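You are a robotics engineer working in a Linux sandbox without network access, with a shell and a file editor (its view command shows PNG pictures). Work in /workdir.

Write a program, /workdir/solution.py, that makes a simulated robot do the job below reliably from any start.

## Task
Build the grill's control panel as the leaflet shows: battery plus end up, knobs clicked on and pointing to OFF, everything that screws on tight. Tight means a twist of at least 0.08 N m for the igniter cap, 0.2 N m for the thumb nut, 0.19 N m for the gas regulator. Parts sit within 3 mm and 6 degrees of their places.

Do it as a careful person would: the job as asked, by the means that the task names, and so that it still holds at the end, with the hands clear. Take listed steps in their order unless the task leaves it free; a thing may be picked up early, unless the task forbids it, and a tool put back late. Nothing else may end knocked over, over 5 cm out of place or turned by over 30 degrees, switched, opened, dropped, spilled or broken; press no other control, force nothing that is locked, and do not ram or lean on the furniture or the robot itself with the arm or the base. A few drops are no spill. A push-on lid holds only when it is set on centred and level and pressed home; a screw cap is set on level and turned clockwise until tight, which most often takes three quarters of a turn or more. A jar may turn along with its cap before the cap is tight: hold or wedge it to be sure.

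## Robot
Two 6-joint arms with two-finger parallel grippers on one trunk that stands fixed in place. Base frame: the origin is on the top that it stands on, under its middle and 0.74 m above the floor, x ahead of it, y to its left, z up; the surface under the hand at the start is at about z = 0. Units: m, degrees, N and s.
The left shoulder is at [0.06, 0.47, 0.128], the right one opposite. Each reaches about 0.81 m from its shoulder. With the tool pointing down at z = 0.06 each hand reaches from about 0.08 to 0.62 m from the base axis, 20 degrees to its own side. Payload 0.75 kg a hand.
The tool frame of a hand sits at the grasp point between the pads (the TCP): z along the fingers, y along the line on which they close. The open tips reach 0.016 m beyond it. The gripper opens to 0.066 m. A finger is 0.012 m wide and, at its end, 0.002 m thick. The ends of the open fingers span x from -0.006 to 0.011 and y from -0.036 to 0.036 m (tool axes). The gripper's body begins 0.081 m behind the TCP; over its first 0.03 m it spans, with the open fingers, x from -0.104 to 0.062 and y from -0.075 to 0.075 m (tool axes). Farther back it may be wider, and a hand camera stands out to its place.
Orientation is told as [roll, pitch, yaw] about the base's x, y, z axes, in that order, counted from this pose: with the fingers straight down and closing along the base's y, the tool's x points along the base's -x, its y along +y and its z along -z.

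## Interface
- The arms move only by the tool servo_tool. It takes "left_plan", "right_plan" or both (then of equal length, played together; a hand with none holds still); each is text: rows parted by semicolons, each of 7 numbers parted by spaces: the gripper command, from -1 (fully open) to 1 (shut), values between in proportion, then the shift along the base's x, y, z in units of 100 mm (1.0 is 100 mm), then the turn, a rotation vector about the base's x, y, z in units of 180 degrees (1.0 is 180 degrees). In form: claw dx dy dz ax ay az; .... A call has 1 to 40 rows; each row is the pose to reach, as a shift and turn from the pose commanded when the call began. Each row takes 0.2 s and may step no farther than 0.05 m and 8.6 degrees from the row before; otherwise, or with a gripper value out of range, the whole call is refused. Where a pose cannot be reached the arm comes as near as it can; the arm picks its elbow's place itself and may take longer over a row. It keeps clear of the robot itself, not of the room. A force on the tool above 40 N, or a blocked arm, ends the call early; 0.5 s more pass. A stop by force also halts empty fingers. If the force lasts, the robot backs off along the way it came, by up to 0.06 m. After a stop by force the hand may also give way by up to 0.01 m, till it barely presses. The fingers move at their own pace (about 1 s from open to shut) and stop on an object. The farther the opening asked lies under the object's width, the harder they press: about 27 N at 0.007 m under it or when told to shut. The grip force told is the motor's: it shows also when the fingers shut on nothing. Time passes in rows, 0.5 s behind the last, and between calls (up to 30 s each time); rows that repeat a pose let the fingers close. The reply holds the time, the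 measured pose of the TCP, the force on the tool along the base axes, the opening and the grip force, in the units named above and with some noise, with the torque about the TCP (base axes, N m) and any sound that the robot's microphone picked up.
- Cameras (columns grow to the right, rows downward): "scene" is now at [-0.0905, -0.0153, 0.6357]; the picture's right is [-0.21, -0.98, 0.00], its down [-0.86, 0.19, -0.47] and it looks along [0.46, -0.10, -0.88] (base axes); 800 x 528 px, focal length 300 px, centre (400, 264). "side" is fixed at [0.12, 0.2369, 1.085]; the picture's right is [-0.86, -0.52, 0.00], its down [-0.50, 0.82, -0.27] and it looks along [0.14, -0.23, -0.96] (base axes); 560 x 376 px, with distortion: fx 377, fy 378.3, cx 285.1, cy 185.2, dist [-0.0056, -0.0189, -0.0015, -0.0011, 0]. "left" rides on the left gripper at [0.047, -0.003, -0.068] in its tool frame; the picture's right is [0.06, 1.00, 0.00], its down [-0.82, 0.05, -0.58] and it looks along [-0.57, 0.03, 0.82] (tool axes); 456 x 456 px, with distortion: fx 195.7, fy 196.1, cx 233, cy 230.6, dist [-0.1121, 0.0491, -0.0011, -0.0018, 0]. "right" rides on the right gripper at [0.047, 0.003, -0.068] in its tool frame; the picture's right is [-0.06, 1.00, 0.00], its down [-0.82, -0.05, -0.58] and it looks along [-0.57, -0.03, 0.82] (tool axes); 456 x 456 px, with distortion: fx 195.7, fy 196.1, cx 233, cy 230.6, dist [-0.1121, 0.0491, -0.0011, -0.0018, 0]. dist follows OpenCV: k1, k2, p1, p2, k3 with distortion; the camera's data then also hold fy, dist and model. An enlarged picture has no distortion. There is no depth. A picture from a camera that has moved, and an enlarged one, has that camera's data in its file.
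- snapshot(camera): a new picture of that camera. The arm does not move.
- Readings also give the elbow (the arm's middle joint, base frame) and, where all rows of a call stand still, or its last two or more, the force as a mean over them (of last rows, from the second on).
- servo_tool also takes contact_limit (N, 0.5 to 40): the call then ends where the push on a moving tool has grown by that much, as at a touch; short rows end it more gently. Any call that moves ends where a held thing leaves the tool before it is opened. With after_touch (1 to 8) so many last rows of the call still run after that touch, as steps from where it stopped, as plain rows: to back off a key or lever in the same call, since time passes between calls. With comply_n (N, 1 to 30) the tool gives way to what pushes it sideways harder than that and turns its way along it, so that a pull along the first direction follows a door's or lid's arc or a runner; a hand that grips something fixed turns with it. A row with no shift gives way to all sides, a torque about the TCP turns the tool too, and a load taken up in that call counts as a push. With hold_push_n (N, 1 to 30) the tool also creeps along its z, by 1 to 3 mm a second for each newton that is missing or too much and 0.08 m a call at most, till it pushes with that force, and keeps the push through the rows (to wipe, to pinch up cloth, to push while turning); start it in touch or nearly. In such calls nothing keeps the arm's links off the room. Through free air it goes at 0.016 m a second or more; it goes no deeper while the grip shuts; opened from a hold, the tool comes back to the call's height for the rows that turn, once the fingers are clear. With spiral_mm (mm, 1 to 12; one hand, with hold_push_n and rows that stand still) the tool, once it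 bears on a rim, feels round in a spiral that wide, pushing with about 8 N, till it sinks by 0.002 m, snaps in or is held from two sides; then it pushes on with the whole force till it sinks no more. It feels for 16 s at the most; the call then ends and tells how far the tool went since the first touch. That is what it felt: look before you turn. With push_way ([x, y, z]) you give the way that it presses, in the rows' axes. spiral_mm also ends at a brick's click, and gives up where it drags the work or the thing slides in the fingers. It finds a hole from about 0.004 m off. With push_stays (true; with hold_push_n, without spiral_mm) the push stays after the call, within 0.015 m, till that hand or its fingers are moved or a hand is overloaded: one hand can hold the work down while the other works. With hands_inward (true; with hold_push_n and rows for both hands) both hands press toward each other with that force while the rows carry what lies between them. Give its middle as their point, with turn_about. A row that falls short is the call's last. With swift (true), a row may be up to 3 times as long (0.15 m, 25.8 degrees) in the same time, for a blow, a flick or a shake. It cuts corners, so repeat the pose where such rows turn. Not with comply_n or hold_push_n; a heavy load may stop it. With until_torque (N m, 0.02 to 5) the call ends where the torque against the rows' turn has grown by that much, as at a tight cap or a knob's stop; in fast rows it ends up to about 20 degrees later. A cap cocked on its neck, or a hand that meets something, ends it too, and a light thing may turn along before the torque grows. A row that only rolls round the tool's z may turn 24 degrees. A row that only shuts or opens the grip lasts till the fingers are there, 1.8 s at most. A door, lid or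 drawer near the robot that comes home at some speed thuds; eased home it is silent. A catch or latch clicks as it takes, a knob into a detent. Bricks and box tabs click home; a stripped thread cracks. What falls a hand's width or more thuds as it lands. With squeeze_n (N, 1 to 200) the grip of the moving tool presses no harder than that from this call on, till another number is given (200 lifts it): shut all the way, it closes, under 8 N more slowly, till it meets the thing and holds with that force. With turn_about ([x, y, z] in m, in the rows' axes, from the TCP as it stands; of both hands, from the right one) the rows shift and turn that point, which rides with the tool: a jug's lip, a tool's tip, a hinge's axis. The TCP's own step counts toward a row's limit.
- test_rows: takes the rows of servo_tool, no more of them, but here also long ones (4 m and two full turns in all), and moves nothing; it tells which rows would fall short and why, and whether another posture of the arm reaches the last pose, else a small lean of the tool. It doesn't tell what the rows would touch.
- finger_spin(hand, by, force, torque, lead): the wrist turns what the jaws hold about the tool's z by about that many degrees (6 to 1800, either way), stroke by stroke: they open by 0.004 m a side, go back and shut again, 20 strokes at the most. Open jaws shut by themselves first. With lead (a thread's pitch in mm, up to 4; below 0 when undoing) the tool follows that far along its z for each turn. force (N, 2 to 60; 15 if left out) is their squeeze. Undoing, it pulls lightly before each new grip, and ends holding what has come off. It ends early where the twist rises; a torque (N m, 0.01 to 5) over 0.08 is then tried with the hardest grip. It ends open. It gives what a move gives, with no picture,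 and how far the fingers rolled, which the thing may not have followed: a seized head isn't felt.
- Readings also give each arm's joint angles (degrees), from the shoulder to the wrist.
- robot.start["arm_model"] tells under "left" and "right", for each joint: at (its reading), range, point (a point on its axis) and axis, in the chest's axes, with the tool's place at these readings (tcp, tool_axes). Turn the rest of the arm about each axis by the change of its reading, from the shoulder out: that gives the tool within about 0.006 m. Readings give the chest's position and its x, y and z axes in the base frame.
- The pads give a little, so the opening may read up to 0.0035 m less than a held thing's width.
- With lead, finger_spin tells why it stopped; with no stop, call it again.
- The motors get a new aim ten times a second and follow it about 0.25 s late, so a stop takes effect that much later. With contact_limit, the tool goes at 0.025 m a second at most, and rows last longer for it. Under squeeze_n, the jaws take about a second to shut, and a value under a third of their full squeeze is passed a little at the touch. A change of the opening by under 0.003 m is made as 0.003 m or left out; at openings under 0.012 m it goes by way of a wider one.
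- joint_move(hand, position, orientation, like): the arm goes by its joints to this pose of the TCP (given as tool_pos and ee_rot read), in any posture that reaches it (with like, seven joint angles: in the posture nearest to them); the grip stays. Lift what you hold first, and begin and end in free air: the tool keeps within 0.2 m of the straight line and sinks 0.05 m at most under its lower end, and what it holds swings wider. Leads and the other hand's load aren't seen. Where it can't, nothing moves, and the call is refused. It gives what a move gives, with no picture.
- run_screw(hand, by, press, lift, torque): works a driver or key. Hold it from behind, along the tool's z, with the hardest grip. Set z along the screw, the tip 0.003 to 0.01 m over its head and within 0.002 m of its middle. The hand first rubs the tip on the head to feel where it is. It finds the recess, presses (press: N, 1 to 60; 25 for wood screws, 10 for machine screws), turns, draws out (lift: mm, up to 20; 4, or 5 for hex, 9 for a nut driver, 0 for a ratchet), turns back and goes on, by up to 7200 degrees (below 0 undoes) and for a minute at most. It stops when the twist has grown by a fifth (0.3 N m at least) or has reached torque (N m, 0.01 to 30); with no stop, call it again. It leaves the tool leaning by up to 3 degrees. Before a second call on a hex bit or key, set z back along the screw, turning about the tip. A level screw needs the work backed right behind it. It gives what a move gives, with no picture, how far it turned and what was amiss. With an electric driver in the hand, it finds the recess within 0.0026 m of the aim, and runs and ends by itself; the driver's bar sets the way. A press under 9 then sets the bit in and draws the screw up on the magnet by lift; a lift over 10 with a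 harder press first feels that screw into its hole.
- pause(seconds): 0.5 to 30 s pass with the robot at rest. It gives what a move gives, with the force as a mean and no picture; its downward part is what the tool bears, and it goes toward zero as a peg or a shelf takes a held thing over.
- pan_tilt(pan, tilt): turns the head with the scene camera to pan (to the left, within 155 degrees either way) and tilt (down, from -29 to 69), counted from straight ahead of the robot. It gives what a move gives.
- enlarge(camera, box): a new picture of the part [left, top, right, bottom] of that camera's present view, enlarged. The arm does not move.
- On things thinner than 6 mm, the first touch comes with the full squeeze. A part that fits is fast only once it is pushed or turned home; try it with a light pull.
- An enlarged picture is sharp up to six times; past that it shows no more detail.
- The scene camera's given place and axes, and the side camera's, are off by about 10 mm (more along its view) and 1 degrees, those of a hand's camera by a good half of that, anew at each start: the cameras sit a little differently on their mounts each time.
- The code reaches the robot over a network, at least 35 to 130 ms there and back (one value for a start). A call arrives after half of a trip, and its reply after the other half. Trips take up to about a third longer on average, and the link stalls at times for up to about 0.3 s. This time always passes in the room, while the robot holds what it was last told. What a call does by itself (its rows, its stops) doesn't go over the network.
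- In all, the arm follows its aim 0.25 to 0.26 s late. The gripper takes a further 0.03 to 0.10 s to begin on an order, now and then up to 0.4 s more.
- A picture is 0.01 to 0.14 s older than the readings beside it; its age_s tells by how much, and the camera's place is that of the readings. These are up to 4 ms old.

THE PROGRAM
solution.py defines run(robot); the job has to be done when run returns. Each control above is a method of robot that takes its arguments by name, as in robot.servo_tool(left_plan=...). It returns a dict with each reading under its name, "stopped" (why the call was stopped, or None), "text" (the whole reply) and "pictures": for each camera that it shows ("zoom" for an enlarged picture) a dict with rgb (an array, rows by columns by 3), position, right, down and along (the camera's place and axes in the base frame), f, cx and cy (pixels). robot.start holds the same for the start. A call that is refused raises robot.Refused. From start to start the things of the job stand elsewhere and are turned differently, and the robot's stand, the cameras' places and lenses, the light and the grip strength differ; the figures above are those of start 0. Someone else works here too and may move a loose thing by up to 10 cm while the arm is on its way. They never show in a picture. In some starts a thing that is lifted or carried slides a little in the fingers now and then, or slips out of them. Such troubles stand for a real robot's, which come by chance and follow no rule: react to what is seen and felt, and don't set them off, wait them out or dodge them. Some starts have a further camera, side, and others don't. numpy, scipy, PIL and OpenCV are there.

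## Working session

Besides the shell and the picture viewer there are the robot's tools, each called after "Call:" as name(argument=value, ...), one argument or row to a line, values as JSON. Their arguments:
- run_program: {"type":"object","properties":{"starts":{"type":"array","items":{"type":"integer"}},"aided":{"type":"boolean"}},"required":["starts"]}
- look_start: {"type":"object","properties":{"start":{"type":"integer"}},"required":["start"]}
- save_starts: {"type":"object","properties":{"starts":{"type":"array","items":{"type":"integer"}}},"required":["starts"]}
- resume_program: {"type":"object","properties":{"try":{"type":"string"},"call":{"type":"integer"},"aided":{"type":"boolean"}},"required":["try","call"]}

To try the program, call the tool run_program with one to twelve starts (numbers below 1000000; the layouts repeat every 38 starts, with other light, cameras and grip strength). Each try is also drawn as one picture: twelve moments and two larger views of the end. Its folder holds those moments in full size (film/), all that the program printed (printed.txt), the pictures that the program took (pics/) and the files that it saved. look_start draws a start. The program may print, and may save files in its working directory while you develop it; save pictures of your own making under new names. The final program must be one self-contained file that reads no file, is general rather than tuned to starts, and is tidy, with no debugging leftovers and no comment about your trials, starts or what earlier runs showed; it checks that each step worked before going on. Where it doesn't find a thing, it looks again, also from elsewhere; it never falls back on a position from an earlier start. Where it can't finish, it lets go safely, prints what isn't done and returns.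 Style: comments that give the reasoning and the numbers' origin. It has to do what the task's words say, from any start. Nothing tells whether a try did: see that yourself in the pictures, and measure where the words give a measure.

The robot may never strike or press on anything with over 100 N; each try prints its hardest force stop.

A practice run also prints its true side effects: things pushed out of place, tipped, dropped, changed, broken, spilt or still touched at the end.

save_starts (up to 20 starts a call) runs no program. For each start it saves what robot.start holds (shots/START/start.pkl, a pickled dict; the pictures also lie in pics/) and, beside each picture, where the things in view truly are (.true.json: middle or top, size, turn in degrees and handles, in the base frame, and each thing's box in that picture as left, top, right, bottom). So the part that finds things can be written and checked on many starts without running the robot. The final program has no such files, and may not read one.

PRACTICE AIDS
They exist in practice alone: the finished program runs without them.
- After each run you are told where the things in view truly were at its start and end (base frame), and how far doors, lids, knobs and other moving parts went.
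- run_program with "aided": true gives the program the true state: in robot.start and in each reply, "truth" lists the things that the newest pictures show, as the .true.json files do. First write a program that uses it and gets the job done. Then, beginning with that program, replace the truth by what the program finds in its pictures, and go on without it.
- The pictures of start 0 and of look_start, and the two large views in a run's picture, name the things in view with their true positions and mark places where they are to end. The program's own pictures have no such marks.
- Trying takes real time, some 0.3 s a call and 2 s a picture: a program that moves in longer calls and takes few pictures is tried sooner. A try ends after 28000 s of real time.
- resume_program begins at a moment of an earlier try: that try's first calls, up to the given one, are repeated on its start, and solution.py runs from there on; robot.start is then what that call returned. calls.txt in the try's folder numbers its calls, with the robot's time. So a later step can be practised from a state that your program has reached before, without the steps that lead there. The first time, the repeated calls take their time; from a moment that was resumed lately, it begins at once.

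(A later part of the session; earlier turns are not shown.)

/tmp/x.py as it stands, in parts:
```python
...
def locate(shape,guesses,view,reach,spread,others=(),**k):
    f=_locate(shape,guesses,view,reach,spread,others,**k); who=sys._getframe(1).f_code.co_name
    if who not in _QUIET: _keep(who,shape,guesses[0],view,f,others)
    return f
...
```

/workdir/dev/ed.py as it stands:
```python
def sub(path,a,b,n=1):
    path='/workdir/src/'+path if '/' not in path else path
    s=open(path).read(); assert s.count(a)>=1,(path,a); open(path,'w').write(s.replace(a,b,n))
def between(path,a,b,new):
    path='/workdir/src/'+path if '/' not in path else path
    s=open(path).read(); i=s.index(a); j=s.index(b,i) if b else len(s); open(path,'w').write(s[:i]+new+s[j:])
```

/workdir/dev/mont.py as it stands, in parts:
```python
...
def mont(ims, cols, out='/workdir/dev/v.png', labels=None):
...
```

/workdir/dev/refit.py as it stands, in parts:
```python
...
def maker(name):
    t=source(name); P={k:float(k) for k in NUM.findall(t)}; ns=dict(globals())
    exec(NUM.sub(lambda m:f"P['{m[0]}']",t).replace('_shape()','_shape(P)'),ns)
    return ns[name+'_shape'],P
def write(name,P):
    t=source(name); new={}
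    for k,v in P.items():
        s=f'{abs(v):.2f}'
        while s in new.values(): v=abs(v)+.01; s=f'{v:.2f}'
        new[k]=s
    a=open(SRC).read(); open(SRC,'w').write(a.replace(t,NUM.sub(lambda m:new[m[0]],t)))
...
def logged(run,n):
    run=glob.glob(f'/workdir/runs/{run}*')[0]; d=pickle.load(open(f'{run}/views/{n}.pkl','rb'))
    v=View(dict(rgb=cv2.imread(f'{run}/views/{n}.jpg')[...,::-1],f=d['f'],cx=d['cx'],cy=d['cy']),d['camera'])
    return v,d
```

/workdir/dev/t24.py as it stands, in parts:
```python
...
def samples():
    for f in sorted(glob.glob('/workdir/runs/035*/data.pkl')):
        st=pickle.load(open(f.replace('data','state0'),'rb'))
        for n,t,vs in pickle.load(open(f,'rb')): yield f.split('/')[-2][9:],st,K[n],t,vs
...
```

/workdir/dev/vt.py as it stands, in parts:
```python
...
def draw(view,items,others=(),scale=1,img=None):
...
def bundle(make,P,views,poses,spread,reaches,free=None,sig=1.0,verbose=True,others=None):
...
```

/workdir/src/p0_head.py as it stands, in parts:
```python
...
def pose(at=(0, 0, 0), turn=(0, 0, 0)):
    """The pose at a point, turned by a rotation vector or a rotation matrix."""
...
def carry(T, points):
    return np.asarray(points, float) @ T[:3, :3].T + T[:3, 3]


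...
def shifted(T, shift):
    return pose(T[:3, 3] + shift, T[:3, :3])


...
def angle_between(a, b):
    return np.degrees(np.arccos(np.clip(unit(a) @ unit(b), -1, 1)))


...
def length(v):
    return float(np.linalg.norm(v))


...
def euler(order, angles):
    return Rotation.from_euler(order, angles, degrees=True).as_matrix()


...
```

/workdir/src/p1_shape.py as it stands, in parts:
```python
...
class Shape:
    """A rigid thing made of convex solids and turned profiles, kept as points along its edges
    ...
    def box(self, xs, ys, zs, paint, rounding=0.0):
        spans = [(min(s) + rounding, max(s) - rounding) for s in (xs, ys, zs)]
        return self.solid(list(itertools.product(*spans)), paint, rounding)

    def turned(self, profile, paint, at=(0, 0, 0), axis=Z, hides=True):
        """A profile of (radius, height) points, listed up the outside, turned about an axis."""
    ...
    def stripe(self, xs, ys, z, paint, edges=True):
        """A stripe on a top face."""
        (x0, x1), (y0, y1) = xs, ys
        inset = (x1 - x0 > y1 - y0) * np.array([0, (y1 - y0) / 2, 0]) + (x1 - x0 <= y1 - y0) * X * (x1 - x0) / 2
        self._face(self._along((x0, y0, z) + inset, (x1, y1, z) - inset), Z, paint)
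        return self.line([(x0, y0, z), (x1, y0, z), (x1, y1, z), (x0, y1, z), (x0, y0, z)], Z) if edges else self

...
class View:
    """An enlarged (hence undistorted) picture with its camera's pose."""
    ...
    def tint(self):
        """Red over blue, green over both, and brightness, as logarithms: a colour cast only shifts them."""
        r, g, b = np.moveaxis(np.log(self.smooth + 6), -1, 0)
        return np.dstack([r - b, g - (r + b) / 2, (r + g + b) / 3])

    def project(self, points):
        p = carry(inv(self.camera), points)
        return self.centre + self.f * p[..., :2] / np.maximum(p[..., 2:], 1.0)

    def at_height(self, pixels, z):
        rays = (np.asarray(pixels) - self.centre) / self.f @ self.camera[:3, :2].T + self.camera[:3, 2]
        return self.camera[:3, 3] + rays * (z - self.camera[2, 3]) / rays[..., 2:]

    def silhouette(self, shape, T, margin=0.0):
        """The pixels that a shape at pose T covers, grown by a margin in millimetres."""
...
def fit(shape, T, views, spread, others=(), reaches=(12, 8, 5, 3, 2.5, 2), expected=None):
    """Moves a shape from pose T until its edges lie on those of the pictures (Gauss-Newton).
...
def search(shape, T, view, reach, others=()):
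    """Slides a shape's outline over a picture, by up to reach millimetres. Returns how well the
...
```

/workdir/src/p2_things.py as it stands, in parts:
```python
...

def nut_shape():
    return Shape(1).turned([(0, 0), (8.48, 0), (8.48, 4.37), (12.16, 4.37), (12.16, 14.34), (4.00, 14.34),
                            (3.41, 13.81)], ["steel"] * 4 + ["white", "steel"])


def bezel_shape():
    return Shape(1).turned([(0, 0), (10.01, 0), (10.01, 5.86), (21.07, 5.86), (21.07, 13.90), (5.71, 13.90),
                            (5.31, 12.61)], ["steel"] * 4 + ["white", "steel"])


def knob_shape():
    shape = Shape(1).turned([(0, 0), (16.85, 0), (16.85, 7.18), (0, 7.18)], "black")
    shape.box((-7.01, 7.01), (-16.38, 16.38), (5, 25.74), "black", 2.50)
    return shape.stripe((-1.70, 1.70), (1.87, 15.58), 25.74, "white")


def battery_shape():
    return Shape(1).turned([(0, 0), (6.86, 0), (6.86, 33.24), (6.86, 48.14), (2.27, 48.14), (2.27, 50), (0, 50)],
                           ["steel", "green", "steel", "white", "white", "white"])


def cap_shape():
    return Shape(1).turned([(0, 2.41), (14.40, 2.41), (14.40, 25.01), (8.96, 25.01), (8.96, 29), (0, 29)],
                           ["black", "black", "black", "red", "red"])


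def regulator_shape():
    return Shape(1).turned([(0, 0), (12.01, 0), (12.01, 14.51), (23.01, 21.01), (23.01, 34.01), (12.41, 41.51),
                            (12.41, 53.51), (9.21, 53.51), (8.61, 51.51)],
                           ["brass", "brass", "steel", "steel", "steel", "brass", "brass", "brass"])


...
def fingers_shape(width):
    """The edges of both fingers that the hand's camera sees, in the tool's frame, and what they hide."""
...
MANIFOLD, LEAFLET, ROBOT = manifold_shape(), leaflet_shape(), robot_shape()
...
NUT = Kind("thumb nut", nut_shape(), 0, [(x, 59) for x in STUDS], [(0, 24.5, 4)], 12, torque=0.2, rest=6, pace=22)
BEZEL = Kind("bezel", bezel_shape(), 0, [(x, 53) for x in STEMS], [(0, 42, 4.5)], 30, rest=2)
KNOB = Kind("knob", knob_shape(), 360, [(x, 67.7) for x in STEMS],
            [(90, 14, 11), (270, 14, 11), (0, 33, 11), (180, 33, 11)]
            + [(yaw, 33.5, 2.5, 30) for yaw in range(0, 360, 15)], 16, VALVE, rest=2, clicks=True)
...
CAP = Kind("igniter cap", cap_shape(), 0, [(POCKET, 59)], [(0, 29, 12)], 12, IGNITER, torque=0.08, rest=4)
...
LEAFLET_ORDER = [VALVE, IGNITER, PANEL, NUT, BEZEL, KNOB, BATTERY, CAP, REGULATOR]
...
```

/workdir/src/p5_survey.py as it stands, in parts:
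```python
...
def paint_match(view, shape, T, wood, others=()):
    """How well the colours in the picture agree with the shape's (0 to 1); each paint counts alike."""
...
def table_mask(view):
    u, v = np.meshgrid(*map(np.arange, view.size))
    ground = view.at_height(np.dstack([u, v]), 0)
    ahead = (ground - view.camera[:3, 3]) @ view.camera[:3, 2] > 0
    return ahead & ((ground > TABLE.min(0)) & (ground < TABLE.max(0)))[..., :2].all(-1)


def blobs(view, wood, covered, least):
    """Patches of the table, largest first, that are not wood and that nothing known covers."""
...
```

View /workdir/dev/v.png

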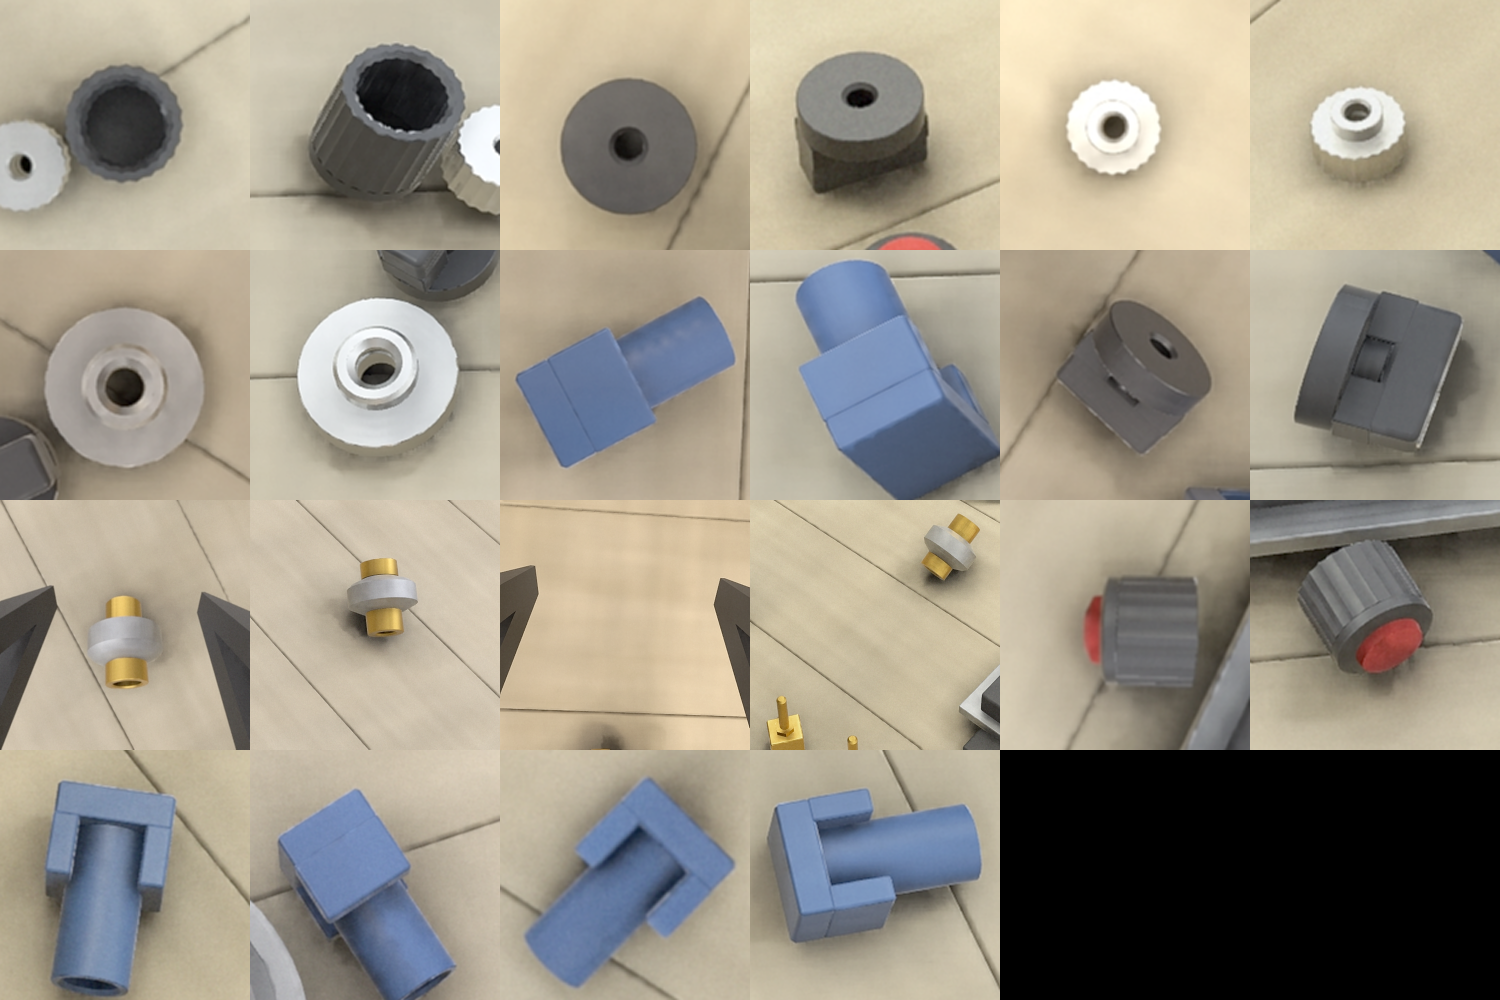

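```bash
cd /workdir/dev; cat refit.py t10.py ed.py sv.py
```

```text
# refit the two-decimal literals of a shape function in src/p2_things.py
exec(open('/workdir/dev/vt.py').read())
SRC='/workdir/src/p2_things.py'; NUM=re.compile(r'(?<![\w.])\d+\.\d\d+(?![\d])')
def source(name):
    t=open(SRC).read(); i=t.index(f'def {name}_shape'); j=t.find('\n\n\n',i); return t[i:j if j>0 else None]
def maker(name):
    t=source(name); P={k:float(k) for k in NUM.findall(t)}; ns=dict(globals())
    exec(NUM.sub(lambda m:f"P['{m[0]}']",t).replace('_shape()','_shape(P)'),ns)
    return ns[name+'_shape'],P
def write(name,P):
    t=source(name); new={}
    for k,v in P.items():
        s=f'{abs(v):.2f}'
        while s in new.values(): v=abs(v)+.01; s=f'{v:.2f}'
        new[k]=s
    a=open(SRC).read(); open(SRC,'w').write(a.replace(t,NUM.sub(lambda m:new[m[0]],t)))
class Fake:
    def __init__(s,st): s.start=pickle.load(open(f'/workdir/shots/{st}/start.pkl','rb'))
def logged(run,n):
    run=glob.glob(f'/workdir/runs/{run}*')[0]; d=pickle.load(open(f'{run}/views/{n}.pkl','rb'))
    v=View(dict(rgb=cv2.imread(f'{run}/views/{n}.jpg')[...,::-1],f=d['f'],cx=d['cx'],cy=d['cy']),d['camera'])
    return v,d
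exec(open('/workdir/dev/refit.py').read())
D=pickle.load(open('/workdir/dev/cal.pkl','rb')); mk,P=maker('manifold'); views=[];poses=[]
for (st,s),(N,obs,M) in D.items():
    a=Arm(Fake(st),s)
    for p,Y_,sup,info,T in sorted(obs,key=lambda o:-o[2])[:5]:
        v=View(p['view'],a.place(p['read'])@N); views.append([v])
        # same picture for a 0.9 % larger thing
        T=pose(v.camera[:3,3]+1.0088*(T[:3,3]-v.camera[:3,3]),T[:3,:3])@pose((-2.35,0,0)); poses.append(T)
oth=[[(fingers_shape(66),v[0].camera@inv(N),2)] for v in views]
P,poses=bundle(mk,P,views,poses,[20,20,20,5,5,5],(5,4,3,2,2),sig=.5,others=oth)

pickle.dump(P,open('/workdir/dev/P.pkl','wb'))
def sub(path,a,b,n=1):
    path='/workdir/src/'+path if '/' not in path else path
    s=open(path).read(); assert s.count(a)>=1,(path,a); open(path,'w').write(s.replace(a,b,n))
def between(path,a,b,new):
    path='/workdir/src/'+path if '/' not in path else path
    s=open(path).read(); i=s.index(a); j=s.index(b,i) if b else len(s); open(path,'w').write(s[:i]+new+s[j:])
# sv.py RUN cols n1 n2 ... : overlay pictures of logged fits
import sys,pickle,glob,cv2,numpy as np
sys.path.insert(0,'/workdir/dev')
from mont import mont
run=glob.glob(f'/workdir/runs/{sys.argv[1]}*')[0]; ims=[]; lab=[]
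for n in sys.argv[3:]:
    raw=n.endswith('r'); n=n.rstrip('r')
    im=cv2.imread(f'{run}/views/{n}.jpg'); d=pickle.load(open(f'{run}/views/{n}.pkl','rb'))
    if not raw:
        for a,ok in zip(d['px'],d['ok']): cv2.circle(im,(int(a[0]*16),int(a[1]*16)),9,(0,255,0) if ok else (255,0,255),-1,cv2.LINE_AA,4)
    ims.append(im); lab.append(f"{n} {d['who']} {d['sup']:.2f}")
mont(ims,int(sys.argv[2]),labels=lab)
```

```bash
cd /workdir/dev; cat vt.py mont.py; cat t21.py | head -30; ls ../runs/034_start1/views | wc -l
```

```text
# dev helpers: load the source parts into one namespace
import glob, pickle, sys, time, re
sys.path.insert(0,'/workdir/dev')
from mont import mont
for _f in sorted(glob.glob('/workdir/src/p*.py')):
    exec(compile(open(_f).read(),_f,'exec'))
np.set_printoptions(precision=2,suppress=True,linewidth=170)
def campose(p):
    R=np.array([p['right'],p['down'],p['along']],float).T; u,_,v=np.linalg.svd(R)
    return pose(np.array(p['position'])*1000,u@v)
def draw(view,items,others=(),scale=1,img=None):
    im=cv2.resize(view.rgb[...,::-1],None,fx=scale,fy=scale,interpolation=cv2.INTER_CUBIC) if img is None else img
    im=np.ascontiguousarray(im)
    for shape,T in items:
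        p,t,_=view.outline(shape,T,others)
        if not len(p): continue
        px,n=view.across(T,p,t); off,cl=view.find_edges(px,n,2)
        for a,o,c in zip(px,off,cl):
            a=(a+.5)*scale-.5
            cv2.circle(im,(int(a[0]*16),int(a[1]*16)),14,(0,255,0) if abs(o)<1.6 and c>.25 else (255,0,255),-1,cv2.LINE_AA,4)
    return im
def bundle(make,P,views,poses,spread,reaches,free=None,sig=1.0,verbose=True,others=None):
    names=list(free or P); P=dict(P); P0=dict(P); poses=list(poses); exp=list(poses); K=len(names)
    for reach in reaches:
        cache={}
        def get(key):
            if key not in cache:
                mk=(lambda Q:make(Q)) if key is None else (lambda Q:make(Q,key))
                S=mk(P); Sd=[]
                for n in names:
                    for e in (0.004,-0.004):
                        s=mk({**P,n:P[n]+e})
                        if len(s.edges)==len(S.edges) and len(s.walls)==len(S.walls): break
                    else: s=S; print('bad',n)
                    Sd.append((s,e))
                cache[key]=S,Sd
            return cache[key]
        blocks=[]
        for i,(vs,T) in enumerate(zip(views,poses)):
            for v in vs:
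                S,Sd=get(getattr(v,'key',None))
                p,t,idx=v.outline(S,T,others[i] if others else ())
                if len(p)<5: continue
                px,nr=v.across(T,p,t); off,cl=v.find_edges(px,nr,reach)
                w=carry(T,p); q=carry(inv(v.camera),w)
                pull=np.c_[nr,-(nr*q[:,:2]).sum(1)/q[:,2]]*v.f/q[:,2:]@v.camera[:3,:3].T
                eye=carry(inv(T),v.camera[:3,3])
                Jp=np.array([(np.clip((s.outline(eye)[0][idx]-p)/e,-5,5)@T[:3,:3].T*pull).sum(1) for s,e in Sd]).T.reshape(len(p),K)
                blocks.append((i,np.c_[Jp,pull,np.radians(np.cross(w-T[:3,3],pull))],off,cl))
        N=K+6*len(poses); step=np.zeros(N)
        pri=np.r_[np.full(K,1/sig**2),np.tile(1/np.square(np.array(spread,float)),len(poses))]
        drift=np.r_[[P[n]-P0[n] for n in names],np.concatenate([gap(a,b) for a,b in zip(exp,poses)])]
        for scale in np.geomspace(reach,max(reach/4,.8),5):
            H=np.diag(pri); g=-pri*drift; sup=[]
            for i,J,off,cl in blocks:
                ix=np.r_[np.arange(K),K+6*i+np.arange(6)]; r=off-J@step[ix]
                w=cl/(1+(r/scale)**2)**2/4
                H[np.ix_(ix,ix)]+=J.T@(J*w[:,None]); g[ix]+=J.T@(w*off); sup.append(np.mean(np.minimum(2*cl,1)*(abs(r)<1.6)))
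            step=np.linalg.solve(H,g)
        for k,n in enumerate(names): P[n]+=step[k]
        poses=[moved(T,step[K+6*i:K+6*i+6]) for i,T in enumerate(poses)]
    sd=np.sqrt(np.diag(np.linalg.inv(H)))[:K]
    if verbose: print(', '.join(f"{n}={P[n]:.2f}"+(f"(±{s:.1f})" if s>.15 else '') for n,s in zip(names,sd))); print('support',np.round(sup,2))
    return P,poses
import sys, cv2, numpy as np
def mont(ims, cols, out='/workdir/dev/v.png', labels=None):
    h=max(i.shape[0] for i in ims); w=max(i.shape[1] for i in ims)
    rows=(len(ims)+cols-1)//cols
    M=np.zeros((rows*h,cols*w,3),np.uint8)
    for k,i in enumerate(ims):
        i=np.ascontiguousarray(i).copy()
        if labels: cv2.putText(i,str(labels[k]),(3,13),0,0.45,(255,0,255),1)
        M[k//cols*h:k//cols*h+i.shape[0],k%cols*w:k%cols*w+i.shape[1]]=i
    cv2.imwrite(out,M)
if __name__=='__main__':
    f=sys.argv[2:]; mont([cv2.imread(x) for x in f],int(sys.argv[1]),labels=[x.split('/')[-1][:-4] for x in f])
import pickle,re,sys
sys.path.insert(0,'/workdir')
exec(open('/workdir/solution.py').read().split('import pickle,re')[0])
D=pickle.load(open('runs/026_start0/data.pkl','rb'))
tab={}
for side,az,z,yaw,tilt,rs,txt in D:
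    m=re.search(r'\(row (\d+): ([^;]*); short by ([\d.]+)',txt)
    if m:
        k=int(m.group(1))-8
        v=(f"{rs[k]+1000*float(m.group(3)):.0f}" if k>=0 else 'lead')+('' if 'body' in m.group(2) else '*')
    else: v=f"<{rs[-1]}" if 'REF' not in txt else 'ref'
    tab.setdefault((side,az,z),{})[yaw,tilt]=v
for k,t in tab.items():
    print(k); T=(-40,-30,-20,-10,0,10,20,30,40); print('    ',*[f'{x:>6}' for x in T])
    for yaw in range(0,360,20): print(f'{yaw:4}',*[f"{t.get((yaw,x),''):>6}" for x in T])
424
```

```bash
cd /workdir/dev; cp -r ../src src_ctx5; cat > e1.py <<'E'
from ed import *
between('p2_things.py','def nut_shape','def battery_shape','''def nut_shape():
    profile = [(3.42, 0.55), (4.01, 0), (6.80, 0), (6.80, 4.37), (12.16, 4.37), (12.16, 14.34), (4.00, 14.34), (3.41, 13.81)]
    return Shape(1).turned(profile, "steel")


def bezel_shape():
    profile = [(5.32, 1.30), (5.72, 0), (10.01, 0), (10.01, 5.86), (21.07, 5.86), (21.07, 13.90), (5.71, 13.90), (5.31, 12.61)]
    return Shape(1).turned(profile, "steel")


def knob_shape():
    shape = Shape(1).turned([(3.50, 1.00), (4.50, 0), (16.85, 0), (16.85, 7.18), (0, 7.18)], "black")
    shape.box((-7.01, 7.01), (-16.38, 16.38), (5, 25.74), "black", 2.50)
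    return shape.stripe((-1.70, 1.70), (1.87, 15.58), 25.74, "white")


''')
sub('p2_things.py','[(0, 2.41), (14.40, 2.41), (14.40, 25.01), (8.96, 25.01), (8.96, 29), (0, 29)],\n                           ["black", "black", "black", "red", "red"])','[(10.20, 1.50), (10.80, 0), (14.40, 0), (14.40, 25.01), (8.96, 25.01), (8.96, 29), (0, 29)],\n                           ["black"] * 4 + ["red"] * 2)')
sub('p2_things.py','[(0, 0), (12.01, 0), (12.01, 14.51)','[(7.50, 1.50), (8.50, 0), (12.01, 0), (12.01, 14.51)')
sub('p2_things.py','["brass", "brass", "steel", "steel", "steel", "brass", "brass", "brass"]','["brass"] * 3 + ["steel"] * 3 + ["brass"] * 3')
E
python3 e1.py; cat > t26.py <<'E'
exec(open('/workdir/dev/refit.py').read())
K={k.name:k for k in LEAFLET_ORDER}
def mk(v): return View(dict(rgb=v[0],f=v[2],cx=v[3][0]+.5,cy=v[3][1]+.5),v[1])
def samples():
    for f in sorted(glob.glob('/workdir/runs/035*/data.pkl')):
        st=pickle.load(open(f.replace('data','state0'),'rb'))
        for n,t,vs in pickle.load(open(f,'rb')): yield f.split('/')[-2][9:],st,K[n],t,vs
def lying(kind,R):
    sk=np.vstack(kind.shape.hulls+[kind.shape.edges[:,:3],kind.shape.faces[:,:3]])
    T=pose(-R[:,2]*kind.height/2*(1,1,0),R); return shifted(T,-Z*carry(T,sk)[:,2].min())
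if __name__=='__main__':
    out=[]
    for s,st,k,t,vs in samples():
        for v in vs:
            view=mk(v); oth=[(MANIFOLD,st['manifold'],1)]+([(fingers_shape(round(v[5])),v[4],1.5)] if v[4] is not None else [])
            if t: at=np.array(t['centre'])*1000*(1,1,0); tilts=[t['tilt']]
            elif s=='14': at=view.at_height(view.size/2,20)*(1,1,0); tilts=[62,90,118]
            else: continue
            t0=time.time()
            G=[pose(at,Z*yaw)@lying(k,euler('YZ',(tl,sp))) for tl in tilts for sp in range(0,k.period or 1,90) for yaw in range(0,360,15)]
            f=locate(k.shape,G,view,14,(10,10,2,2,2,10),oth,tries=6)
            out.append((s,k.name,tilts[0],v,f.T,f.support)); print(k.name[:5],tilts[0],f'{f.support:.2f}',end=' | ')
    pickle.dump(out,open('/workdir/dev/fallen.pkl','wb'))
E
time OMP_NUM_THREADS=1 python3 t26.py
```

```text
bezel 0 0.96 | bezel 0 0.96 | bezel 0 0.97 | bezel 180 0.77 | bezel 180 0.84 | valve 90 0.97 | valve 90 0.88 | valve 90 0.96 | thumb 42 0.86 | thumb 42 0.80 | thumb 42 0.87 | knob 0 0.83 | knob 0 0.97 | knob 0 0.89 | valve 90 0.89 | valve 90 0.82 | valve 90 0.94 | ignit 90 0.87 | ignit 90 0.98 | ignit 90 0.82 | knob 119 0.93 | knob 119 0.88 | knob 119 0.81 | thumb 0 0.89 | thumb 0 0.84 | thumb 0 0.89 | ignit 180 0.94 | ignit 180 0.94 | ignit 180 0.81 | bezel 0 0.95 | bezel 0 0.96 | bezel 0 0.97 | valve 90 0.86 | valve 90 0.93 | valve 90 0.92 | thumb 180 0.90 | thumb 180 0.93 | thumb 180 0.83 | batte 90 0.99 | batte 90 0.89 | batte 90 0.90 | valve 90 0.96 | valve 90 0.93 | valve 90 0.91 | ignit 90 0.83 | thumb 0 1.00 | thumb 0 0.93 | knob 180 0.83 | knob 180 0.97 | knob 180 0.96 | bezel 156 0.93 | bezel 156 0.84 | bezel 156 0.86 | knob 119 0.89 | knob 119 0.94 | knob 119 0.52 | ignit 90 0.85 | ignit 90 0.75 | ignit 90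 0.69 | thumb 180 0.90 | thumb 180 0.93 | ignit 90 0.89 | ignit 90 0.87 | ignit 90 0.87 | knob 0 0.84 | knob 0 0.94 | knob 0 0.89 | thumb 180 0.86 | thumb 180 0.93 | knob 0 0.87 | knob 0 0.97 | knob 0 0.87 | valve 0 0.87 | valve 0 0.85 | valve 0 0.92 | bezel 180 0.86 | bezel 180 0.93 | bezel 180 0.79 | bezel 0 0.95 | bezel 0 0.87 | bezel 0 0.98 | bezel 180 0.85 | bezel 180 0.91 | bezel 180 0.75 | valve 90 0.87 | valve 90 0.84 | valve 90 0.84 | regul 62 0.85 | regul 62 0.79 | regul 62 0.42 | thumb 90 0.74 | thumb 90 0.68 | thumb 90 0.91 | knob 119 0.90 | knob 119 0.83 | knob 119 0.82 | bezel 0 0.89 | bezel 0 0.91 | bezel 0 0.93 | batte 90 0.96 | batte 90 0.93 | batte 90 0.81 | thumb 0 0.91 | thumb 0 0.84 | thumb 0 0.93 | knob 0 0.81 | knob 0 0.95 | knob 0 0.88 | ignit 90 0.84 | valve 90 0.83 | valve 90 0.80 | valve 90 0.86 | bezel 180 0.85 | bezel 180 0.89 | bezel 180 0.84 | bezel 180 0.90 | bezel 180 0.84 | valve 90 0.68 | valve 90 0.82 | valve 90 0.93 | ignit 90 0.89 | ignit 90 0.85 | bezel 0 0.92 | bezel 0 0.94 | bezel 0 0.98 | knob 119 0.80 | knob 119 0.86 | knob 119 0.91 | valve 0 0.88 | valve 0 0.89 | valve 0 0.93 | ignit 0 0.95 | ignit 0 0.99 | ignit 0 0.87 | batte 90 0.83 | batte 90 0.99 | batte 90 1.00 | knob 180 0.93 | valve 90 0.82 | valve 90 0.86 | valve 90 0.89 | valve 0 0.89 | valve 0 0.78 | valve 0 0.93 | knob 0 0.97 | knob 0 0.84 | knob 0 0.98 | knob 0 0.63 | valve 90 0.84 | valve 90 0.88 | valve 90 0.84 | ignit 90 0.77 | ignit 90 0.82 | ignit 90 0.68 | valve 0 0.77 | valve 0 0.88 | valve 0 0.88 | bezel 0 0.97 | bezel 0 0.95 | bezel 0 0.96 | ignit 90 0.87 | ignit 90 0.90 | ignit 90 0.83 | knob 42 0.54 | knob 42 0.61 | knob 42 0.67 | thumb 180 0.91 | thumb 180 0.91 | thumb 180 0.77 | 
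real	0m44.258s
user	0m43.638s
sys	0m0.327s
```

```bash
cd /workdir/dev; cat > t27.py <<'E'
__name__='x'; exec(open('/workdir/dev/t26.py').read())
F=pickle.load(open('fallen.pkl','rb')); LOG={}
for run in ('034_start1','034_start3','034_start5','034_start7'):
    for f in glob.glob(f'/workdir/runs/{run}/views/*.pkl'):
        d=pickle.load(open(f,'rb'))
        if d['who']=='sight' and d['sup']>.7: LOG.setdefault(d['kind'],[]).append((run,int(f.split('/')[-1][:-4])))
for name,fn in [('thumb nut','nut'),('bezel','bezel'),('knob','knob'),('igniter cap','cap'),('regulator','regulator')]:
    mkk,P=maker(fn); views=[];poses=[];oth=[]
    for s,n,tl,v,T,sup in F:
        if n==name and sup>.66: views.append([mk(v)]); poses.append(T); oth.append([(fingers_shape(round(v[5])),v[4],1.5)] if v[4] is not None else [])
    for run,n in LOG[name][:10]:
        v,d=logged(run,n); views.append([v]); poses.append(d['T']); oth.append([(fingers_shape(round(d['width'])),d['tool'],1.5)])
    print(name,len(views)); P,poses=bundle(mkk,P,views,poses,[10,10,1.5,3,3,10],(8,6,4,3,2,2),sig=1,others=oth)
    pickle.dump(P,open(f'P_{fn}.pkl','wb'))
E
OMP_NUM_THREADS=1 python3 t27.py
```

```text
thumb nut 34
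3.42=3.42(±1.0), 0.55=0.55(±1.0), 4.01=3.37, 6.80=6.61, 4.37=4.61, 12.16=12.26, 14.34=14.44(±0.2), 4.00=4.09, 3.41=3.41(±1.0), 13.81=13.81(±1.0)
support [0.85 0.81 0.89 0.86 0.84 0.88 0.91 0.99 0.89 1.   0.94 0.94 0.92 0.95 0.92 0.74 0.64 0.88 0.89 0.86 0.92 0.92 0.99 0.8  0.77 0.79 0.91 0.9  0.78 0.68 0.8  0.89 0.75
 0.81]
bezel 44
5.32=5.32(±1.0), 1.30=1.30(±1.0), 5.72=5.14, 10.01=9.97, 5.86=5.66, 21.07=21.16, 13.90=13.63, 5.71=5.58, 5.31=5.31(±1.0), 12.61=12.61(±1.0)
support [0.95 1.   0.97 0.89 0.86 0.95 0.98 0.96 0.94 0.86 0.81 0.9  0.94 0.72 0.94 0.92 0.98 0.88 0.93 0.73 0.88 0.93 0.95 0.96 0.89 0.89 0.96 0.87 0.92 0.96 0.97 0.96 0.99
 0.96 0.97 0.88 0.93 0.91 0.99 0.96 0.89 0.99 0.9  0.9 ]
knob 41
3.50=3.50(±1.0), 1.00=1.00(±1.0), 4.50=4.80, 16.85=16.83, 7.18=7.81, 7.01=7.09, 16.38=16.53, 25.74=25.90, 2.50=2.77, 1.70=1.72, 1.87=1.86, 15.58=15.51
support [0.89 0.96 0.91 0.95 0.92 0.78 0.89 0.98 0.96 0.89 0.93 0.85 0.92 0.92 0.89 0.98 0.9  0.91 0.86 0.84 0.89 0.98 0.93 0.82 0.88 0.91 0.92 0.98 0.88 0.96 0.7  0.83 0.9
 0.8  0.82 0.89 0.8  0.9  0.94 0.91 0.93]
igniter cap 20
10.20=10.20(±1.0), 1.50=1.50(±1.0), 10.80=10.80, 14.40=14.47, 25.01=24.73, 8.96=9.03
support [0.94 0.94 0.81 0.88 0.85 0.74 0.94 1.   0.87 0.77 0.8  0.81 0.8  0.91 0.85 0.92 0.82 0.88 0.83 0.8 ]
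regulator 10
7.50=7.50(±1.0), 1.50=1.50(±1.0), 8.50=8.50(±1.0), 12.01=12.01, 14.51=14.80(±0.2), 23.01=23.10, 21.01=20.92(±0.2), 34.01=34.06(±0.2), 12.41=12.40, 41.51=41.04(±0.2), 53.51=53.18(±0.2), 9.21=9.30, 8.61=8.61(±1.0), 51.51=51.51(±1.0)
support [0.89 0.77 0.88 0.89 0.96 0.93 0.91 0.92 0.93 0.88]
```

```bash
cd /workdir/dev; cat > t28.py <<'E'
exec(open('/workdir/dev/refit.py').read())
for fn in ('nut','bezel','knob','cap','regulator'): write(fn,pickle.load(open(f'P_{fn}.pkl','rb')))
E
python3 t28.py; for s in 1 3 5 7; do n=$(grep -n "PICK igniter cap" ../runs/034_start$s/log.txt | tail -1 | cut -d: -f1); sed -n "$n,\$p" ../runs/034_start$s/log.txt | grep -E "aligned|lowered|roll|MOUNTED|mount sup" | head -9| sed 's/  */ /g' | cut -c1-200; echo; done
```

```text
[741] aligned [ 0.3 0.5 15.4 -0.3 0.1 -0.1] hold-nominal [-0. -0.1 -0.6 0.2 0.1 -0.7] TRUE [131.1 -0.4 89. ] foot 74 yaw 31 tilt 1
[743] lowered 2.67 [ 1.4 0.6 6.7 0.5 -0.7 0. ] F [-1.1 -1. 18.1]
[746] roll True 165.57 z 88.11 w 28.1 tq 0.03 TRUE [130. 1.5 80. ] foot 65 yaw -115 tilt 3
[757] roll True 167.3 z 84.55 w 27.4 tq 0.06 TRUE [134.1 -1.3 79. ] foot 64 yaw -85 tilt 3
[763] roll False 79.28 z 86.5 w 28.1 tq -0.07 TRUE [135. 1.7 77. ] foot 62 yaw 30 tilt 3
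[786] v201 mount sup 0.95 268 moved [ 0. -0.7 0.6 0.1 0.1 -0. ]
[786] MOUNTED igniter cap [ 0.7 0.1 0.6 -0.1 0.1 -0. ] TRUE [133.1 -1.4 77. ] foot 62 yaw 28 tilt 0
[809] aligned [ 0.7 -0.2 16.5 0.1 -0.3 0.4] hold-nominal [ 0.2 0. -0.4 -0.1 0.4 0.1] 
[811] lowered 1.64 [-0.4 -1.8 5.6 -0.4 -0. -0.1] F [-0.2 -0.8 12.5]

[748] aligned [ 0.2 0.4 15.5 0.2 -0.2 -0.2] hold-nominal [ 0.3 -0.1 0.9 -0. -0.4 -0.1] TRUE [131.1 0.6 91. ] foot 77 yaw -16 tilt 1
[750] lowered 0.73 [ 0.4 0.3 4.7 -0.1 -0. 0.1] F [ 0.2 0.9 14. ]
[751] roll True 167.41 z 92.76 w 27.8 tq 0.03 TRUE [131.1 0.6 80. ] foot 65 yaw 154 tilt 2
[758] roll True 167.58 z 87.7 w 27.3 tq 0.03 TRUE [133.1 -0.4 78. ] foot 63 yaw 178 tilt 1
[765] roll False 19.74 z 91.55 w 27.6 tq -0.06 TRUE [132.1 0.6 78. ] foot 63 yaw -9 tilt 1
[787] v189 mount sup 0.9 266 moved [-0.1 0.1 0.4 0. -0.1 0. ]
[787] MOUNTED igniter cap [-0.1 -0.1 0.4 0.1 0. 0. ] TRUE [133.1 -0.4 77. ] foot 62 yaw -15 tilt 0
[814] aligned [ 0.5 0.2 16. -0.1 -0.1 -0.2] hold-nominal [-0.2 0.2 -0.7 -0.3 -0.1 0.2] 
[816] lowered 1.02 [ 0.3 0. 5. -0.1 -0. 0.2] F [-2.7 2.9 15.2]

[667] aligned [ 0. 0.2 17.2 -0. -0.1 0.1] hold-nominal [-0.2 -0.1 -1.1 0.1 -0. 0. ] TRUE [133.2 -0. 93. ] foot 79 yaw -1 tilt 0
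[669] lowered 0.16 [ 0.1 1.1 4.2 0.1 -0. 0.1] F [ 5.7 5.6 10.4]
[670] roll True 167.44 z 91.51 w 27.0 tq 0.07 TRUE [133.2 -0. 80. ] foot 66 yaw -33 tilt 0
[677] roll True 167.33 z 87.97 w 27.4 tq 0.03 TRUE [132.1 0.9 78. ] foot 64 yaw -8 tilt 0
[685] roll True 167.69 z 93.53 w 28.1 tq 0.09 TRUE [133.2 -1. 79. ] foot 64 yaw 18 tilt 1
[691] roll False -155.23 z 89.9 w 28.1 tq -0.06 TRUE [133.2 -0. 77. ] foot 62 yaw 5 tilt 0
[715] v187 mount sup 0.9 269 moved [ 0.5 -0. 0.6 0. 0.1 0. ]
[715] MOUNTED igniter cap [-0. 0.5 0.6 -0.1 0. 0. ] TRUE [133.2 -0. 77. ] foot 62 yaw -4 tilt 0
[736] aligned [ 0. -0.7 14.9 0.1 0.2 0.4] hold-nominal [-0.7 0. 0.3 0. -0.2 -0.5] 

[696] aligned [ 0.2 0.1 15. 0.1 -0.1 0.3] hold-nominal [ 0.2 -0. -0.1 -0.3 -0.1 -0.2] TRUE [132. 2. 91.] foot 76 yaw -77 tilt 0
[698] lowered 0.89 [-0.2 -0. 4.9 0.2 -0.1 -0.1] F [0. 1.5 5.4]
[699] roll True 168.09 z 90.78 w 27.9 tq -0.04 TRUE [131. 1. 80.] foot 65 yaw 92 tilt 1
[707] roll True 167.43 z 86.28 w 27.4 tq 0.0 TRUE [132. 1. 78.] foot 63 yaw 117 tilt 1
[717] roll False 23.69 z 84.98 w 27.0 tq 0.05 TRUE [132. 1. 78.] foot 62 yaw -75 tilt 2
[739] v187 mount sup 0.93 265 moved [-0.1 -0.6 0.6 0.1 0.1 -0. ]
[739] MOUNTED igniter cap [ 0.6 -0.1 0.6 -0.1 0.1 -0. ] TRUE [133. 0. 77.] foot 62 yaw -80 tilt 0
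[761] aligned [ 0.1 0.6 16.1 0.3 0.2 -0.1] hold-nominal [0.5 0. 0.4 0.1 0.3 0.1] 
[763] lowered 1.16 [ 0. -0.4 5.2 0. 0.1 0. ] F [ 0.1 -0.3 17.4]
```

```bash
cd /workdir/dev; cat > t29.py <<'E'
__name__='x'; exec(open('/workdir/dev/t26.py').read())
import cProfile,pstats
F=pickle.load(open('fallen.pkl','rb'))
s,n,tl,v,T,sup=F[5]; view=mk(v); k=K[n]; st=pickle.load(open('/workdir/runs/035_start10/state0.pkl','rb'))
oth=[(MANIFOLD,st['manifold'],1),(LEAFLET,st['leaflet'],1),(ROBOT,pose(),1),(fingers_shape(round(v[5])),v[4],1.5)]+[(K[a].shape,b,1) for a,b in st['loose'] if a in K][:12]
G=[pose(T[:3,3]*(1,1,0),Z*y)@lying(k,euler('YZ',(90,0))) for y in range(0,360,3)]
for o in (oth,oth[3:4],[]):
    t0=time.time(); [search(k.shape,g,view,14,o) for g in G]; print((time.time()-t0)/len(G)*1000,'ms')
cProfile.run('[search(k.shape,g,view,14,[]) for g in G]','p.out'); pstats.Stats('p.out').sort_stats('tottime').print_stats(7)
t0=time.time(); fit(k.shape,T,[view],(10,10,2,2,2,10)); print(time.time()-t0)
E
OMP_NUM_THREADS=1 python3 t29.py | grep -v '^$' | cut -c1-150
```

```text
4.3754200140635175 ms
1.54573122660319 ms
1.5216330687204997 ms
Sat Dec 26 14:34:43 2026    p.out
         72603 function calls in 0.209 seconds
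   Ordered by: internal time
   List reduced from 120 to 7 due to restriction <7>
   ncalls  tottime  percall  cumtime  percall filename:lineno(function)
      120    0.085    0.001    0.085    0.001 {matchTemplate}
      120    0.022    0.000    0.027    0.000 /workdir/src/p1_shape.py:160(hides)
     3240    0.014    0.000    0.014    0.000 {method 'reduce' of 'numpy.ufunc' objects}
      120    0.011    0.000    0.040    0.000 /workdir/src/p1_shape.py:140(outline)
     1200    0.006    0.000    0.006    0.000 /workdir/src/p0_head.py:35(carry)
      120    0.006    0.000    0.006    0.000 {method 'at' of 'numpy.ufunc' objects}
      480    0.005    0.000    0.012    0.000 /workdir/src/p1_shape.py:206(project)
0.010252714157104492
```

```bash
cd /workdir/dev; cat > t30.py <<'E'
__name__='x'; exec(open('/workdir/dev/t26.py').read())
F=pickle.load(open('fallen.pkl','rb')); part=int(sys.argv[1]); out=[]
ST={s:pickle.load(open(f'/workdir/runs/035_start{s}/state0.pkl','rb')) for s in set(f[0] for f in F)}
for i,(s,n,tl,v,T,sup) in enumerate(F):
    if i%2!=part: continue
    view=mk(v); st=ST[s]; k=K[n]; mid=carry(T,Z*k.height/2)
    oth=[(MANIFOLD,st['manifold'],1)]+([(fingers_shape(round(v[5])),v[4],1.5)] if v[4] is not None else [])
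    cov=~table_mask(view)|np.any([view.silhouette(a,b,5) for a,b,_ in oth],axis=0)
    if (~cov).sum()<500: continue
    wood=np.median(view.tint[~cov],axis=0); sil=view.silhouette(k.shape,T)
    bl=max(blobs(view,wood,cov,40),key=lambda b:(b&sil).sum(),default=None)
    if bl is None: print('noblob',s,n); continue
    rows=[]
    for kk in {KNOB:[KNOB,CAP],CAP:[KNOB,CAP],NUT:[NUT,BEZEL],BEZEL:[NUT,BEZEL]}.get(k,[k]):
      for tilt in range(0,181,15):
        G=[pose(mid*(1,1,0)+(2,-2,0),Z*yaw)@lying(kk,euler('YZ',(tilt,sp))) for sp in range(0,(tilt%180 and kk.period) or 1,45) for yaw in range(0,360 if tilt%180 else kk.period or 1,15)]
        found=sorted((search(kk.shape,g,view,14) for g in G),key=lambda e:-e[0])[:2]
        for sc,g in found:
            f=fit(kk.shape,search(kk.shape,g,view,4,oth)[1],[view],(10,10,1.5)+((0.7,)*2 if tilt%180==0 else (4,4))+(10,),oth)
            S=view.silhouette(kk.shape,f.T,1.5); S0=view.silhouette(kk.shape,f.T,0)
            rows.append(dict(kind=kk.name,tilt0=tilt,tilt=angle_between(f.T[:3,2],Z),sc=sc,sup=f.support,count=f.count,paint=paint_match(view,kk.shape,f.T,wood,oth),covers=(S&bl).sum()/bl.sum(),fills=(S0&bl).sum()/max(S0.sum(),1),T=f.T))
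    out.append((i,s,n,tl,v[4] is None,rows))
pickle.dump(out,open(f'rec{part}.pkl','wb'))
E
time (OMP_NUM_THREADS=1 python3 t30.py 0 & OMP_NUM_THREADS=1 python3 t30.py 1; wait)
cat > t31.py <<'E'
import pickle,numpy as np
R=sorted(pickle.load(open('rec0.pkl','rb'))+pickle.load(open('rec1.pkl','rb')),key=lambda r:r[0])
def ev(name,score,show=False):
    bad=[];marg=[]
    for i,s,n,tl,head,rows in R:
        mx={k:max(r['count'] for r in rows if r['kind']==k) for k in set(r['kind'] for r in rows)}
        sc=np.array([score(r,mx[r['kind']]) for r in rows]); ok=np.array([r['kind']==n and abs(r['tilt']-tl)<13 for r in rows]); b=rows[np.argmax(sc)]
        m=(sc[ok].max() if ok.any() else 0)/max(sc[~ok].max(),1e-6); marg.append(m)
        if m<1: bad.append(f"{i}{'H' if head else 'h'} {n[:5]}{tl}->{b['kind'][:5]}{b['tilt']:.0f} {m:.2f}")
    print(name,len(bad),'hand',sum('h ' in b for b in bad),'margin q10',np.quantile(marg,.1).round(2),'med',np.median(marg).round(2)); 
    if show: print('   ',' | '.join(bad))
if __name__=='__main__':
    ev('sup',lambda r,m:r['sup'])
    ev('now',lambda r,m:r['sup']*r['paint']*r['covers']**.3,1)
    for a in (.25,.5,1): ev(f'cnt{a}',lambda r,m:max(2*r['sup']-1,.01)*r['count']**a*r['paint']**.5*r['covers']**.5,a==.5)
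    for a in (.15,.3,.5): ev(f'nopaint{a}',lambda r,m:r['sup']*r['count']**a,a==.3)
E
python3 t31.py
```

```text
noblob 9 knob
sup 16 hand 8 margin q10 1.01 med 1.22
now 18 hand 9 margin q10 1.0 med 1.28
    3h bezel180->bezel0 0.91 | 4H bezel180->bezel0 0.98 | 10H thumb42->thumb0 0.00 | 51h bezel156->bezel22 0.98 | 52H bezel156->bezel23 0.94 | 77H bezel180->bezel0 0.93 | 83H bezel180->bezel0 0.90 | 90h thumb90->thumb62 0.99 | 93h knob119->knob96 0.67 | 102h thumb0->thumb14 0.99 | 112h bezel180->bezel0 0.98 | 116H bezel180->bezel0 0.96 | 134h batte90->batte165 0.85 | 136H batte90->batte75 0.82 | 145H knob0->knob161 0.52 | 146h knob0->knob0 0.00 | 151h ignit90->ignit154 1.00 | 153H ignit90->ignit117 0.82
cnt0.25 14 hand 8 margin q10 1.02 med 2.04
cnt0.5 13 hand 7 margin q10 1.04 med 2.08
    1h bezel0->bezel15 0.96 | 10H thumb42->thumb0 0.00 | 48h knob180->knob167 0.99 | 52H bezel156->bezel23 0.96 | 77H bezel180->bezel0 0.97 | 83H bezel180->bezel0 0.89 | 93h knob119->knob96 0.11 | 97h bezel0->bezel17 0.97 | 117h valve90->valve73 0.86 | 145H knob0->knob16 0.53 | 146h knob0->knob0 0.00 | 153H ignit90->ignit168 0.31 | 158h bezel0->bezel15 0.99
cnt1 12 hand 9 margin q10 1.07 med 2.08
nopaint0.15 11 hand 5 margin q10 1.02 med 1.24
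nopaint0.3 11 hand 7 margin q10 1.03 med 1.24
    1h bezel0->bezel15 0.97 | 10H thumb42->thumb152 0.78 | 30h bezel0->bezel15 1.00 | 48h knob180->knob167 0.99 | 83H bezel180->bezel0 0.99 | 93h knob119->ignit83 0.72 | 97h bezel0->bezel17 0.98 | 117h valve90->valve73 0.95 | 145H knob0->knob16 0.87 | 153H ignit90->knob37 0.88 | 158h bezel0->bezel15 0.99
nopaint0.5 11 hand 8 margin q10 1.04 med 1.26
real	3m50.510s
user	7m29.507s
sys	0m1.109s
```

```bash
cd /workdir/dev; cat > t32.py <<'E'
__name__='x'; exec(open('/workdir/dev/t26.py').read())
F=pickle.load(open('fallen.pkl','rb')); R={r[0]:r for r in pickle.load(open('rec0.pkl','rb'))+pickle.load(open('rec1.pkl','rb'))}
ims=[];lab=[]
for i in map(int,sys.argv[1:]):
    s,n,tl,v,T,sup=F[i]; view=mk(v); b=max(R[i][5],key=lambda r:max(2*r['sup']-1,.01)*r['count']**.5*r['covers']**.5)
    u=view.project(carry(T,Z*K[n].height/2)); r=int(38*view.f/length(view.camera[:3,3]-T[:3,3]))
    for im,l in ((view.rgb[...,::-1].copy(),f'{i} {n} {tl}'),(draw(view,[(K[b['kind']].shape,b['T'])]),f"{b['tilt']:.0f} s{b['sup']:.2f} p{b['paint']:.2f} c{b['covers']:.2f}")):
        ims.append(cv2.resize(cv2.getRectSubPix(im,(2*r,2*r),tuple(map(float,u))),(190,190),interpolation=cv2.INTER_AREA)); lab.append(l)
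mont(ims,8,labels=lab)
E
python3 t32.py 10 52 83 93 117 145 146 153 134 3 51 90 1 48 151 97
```

```text
(no output)
```

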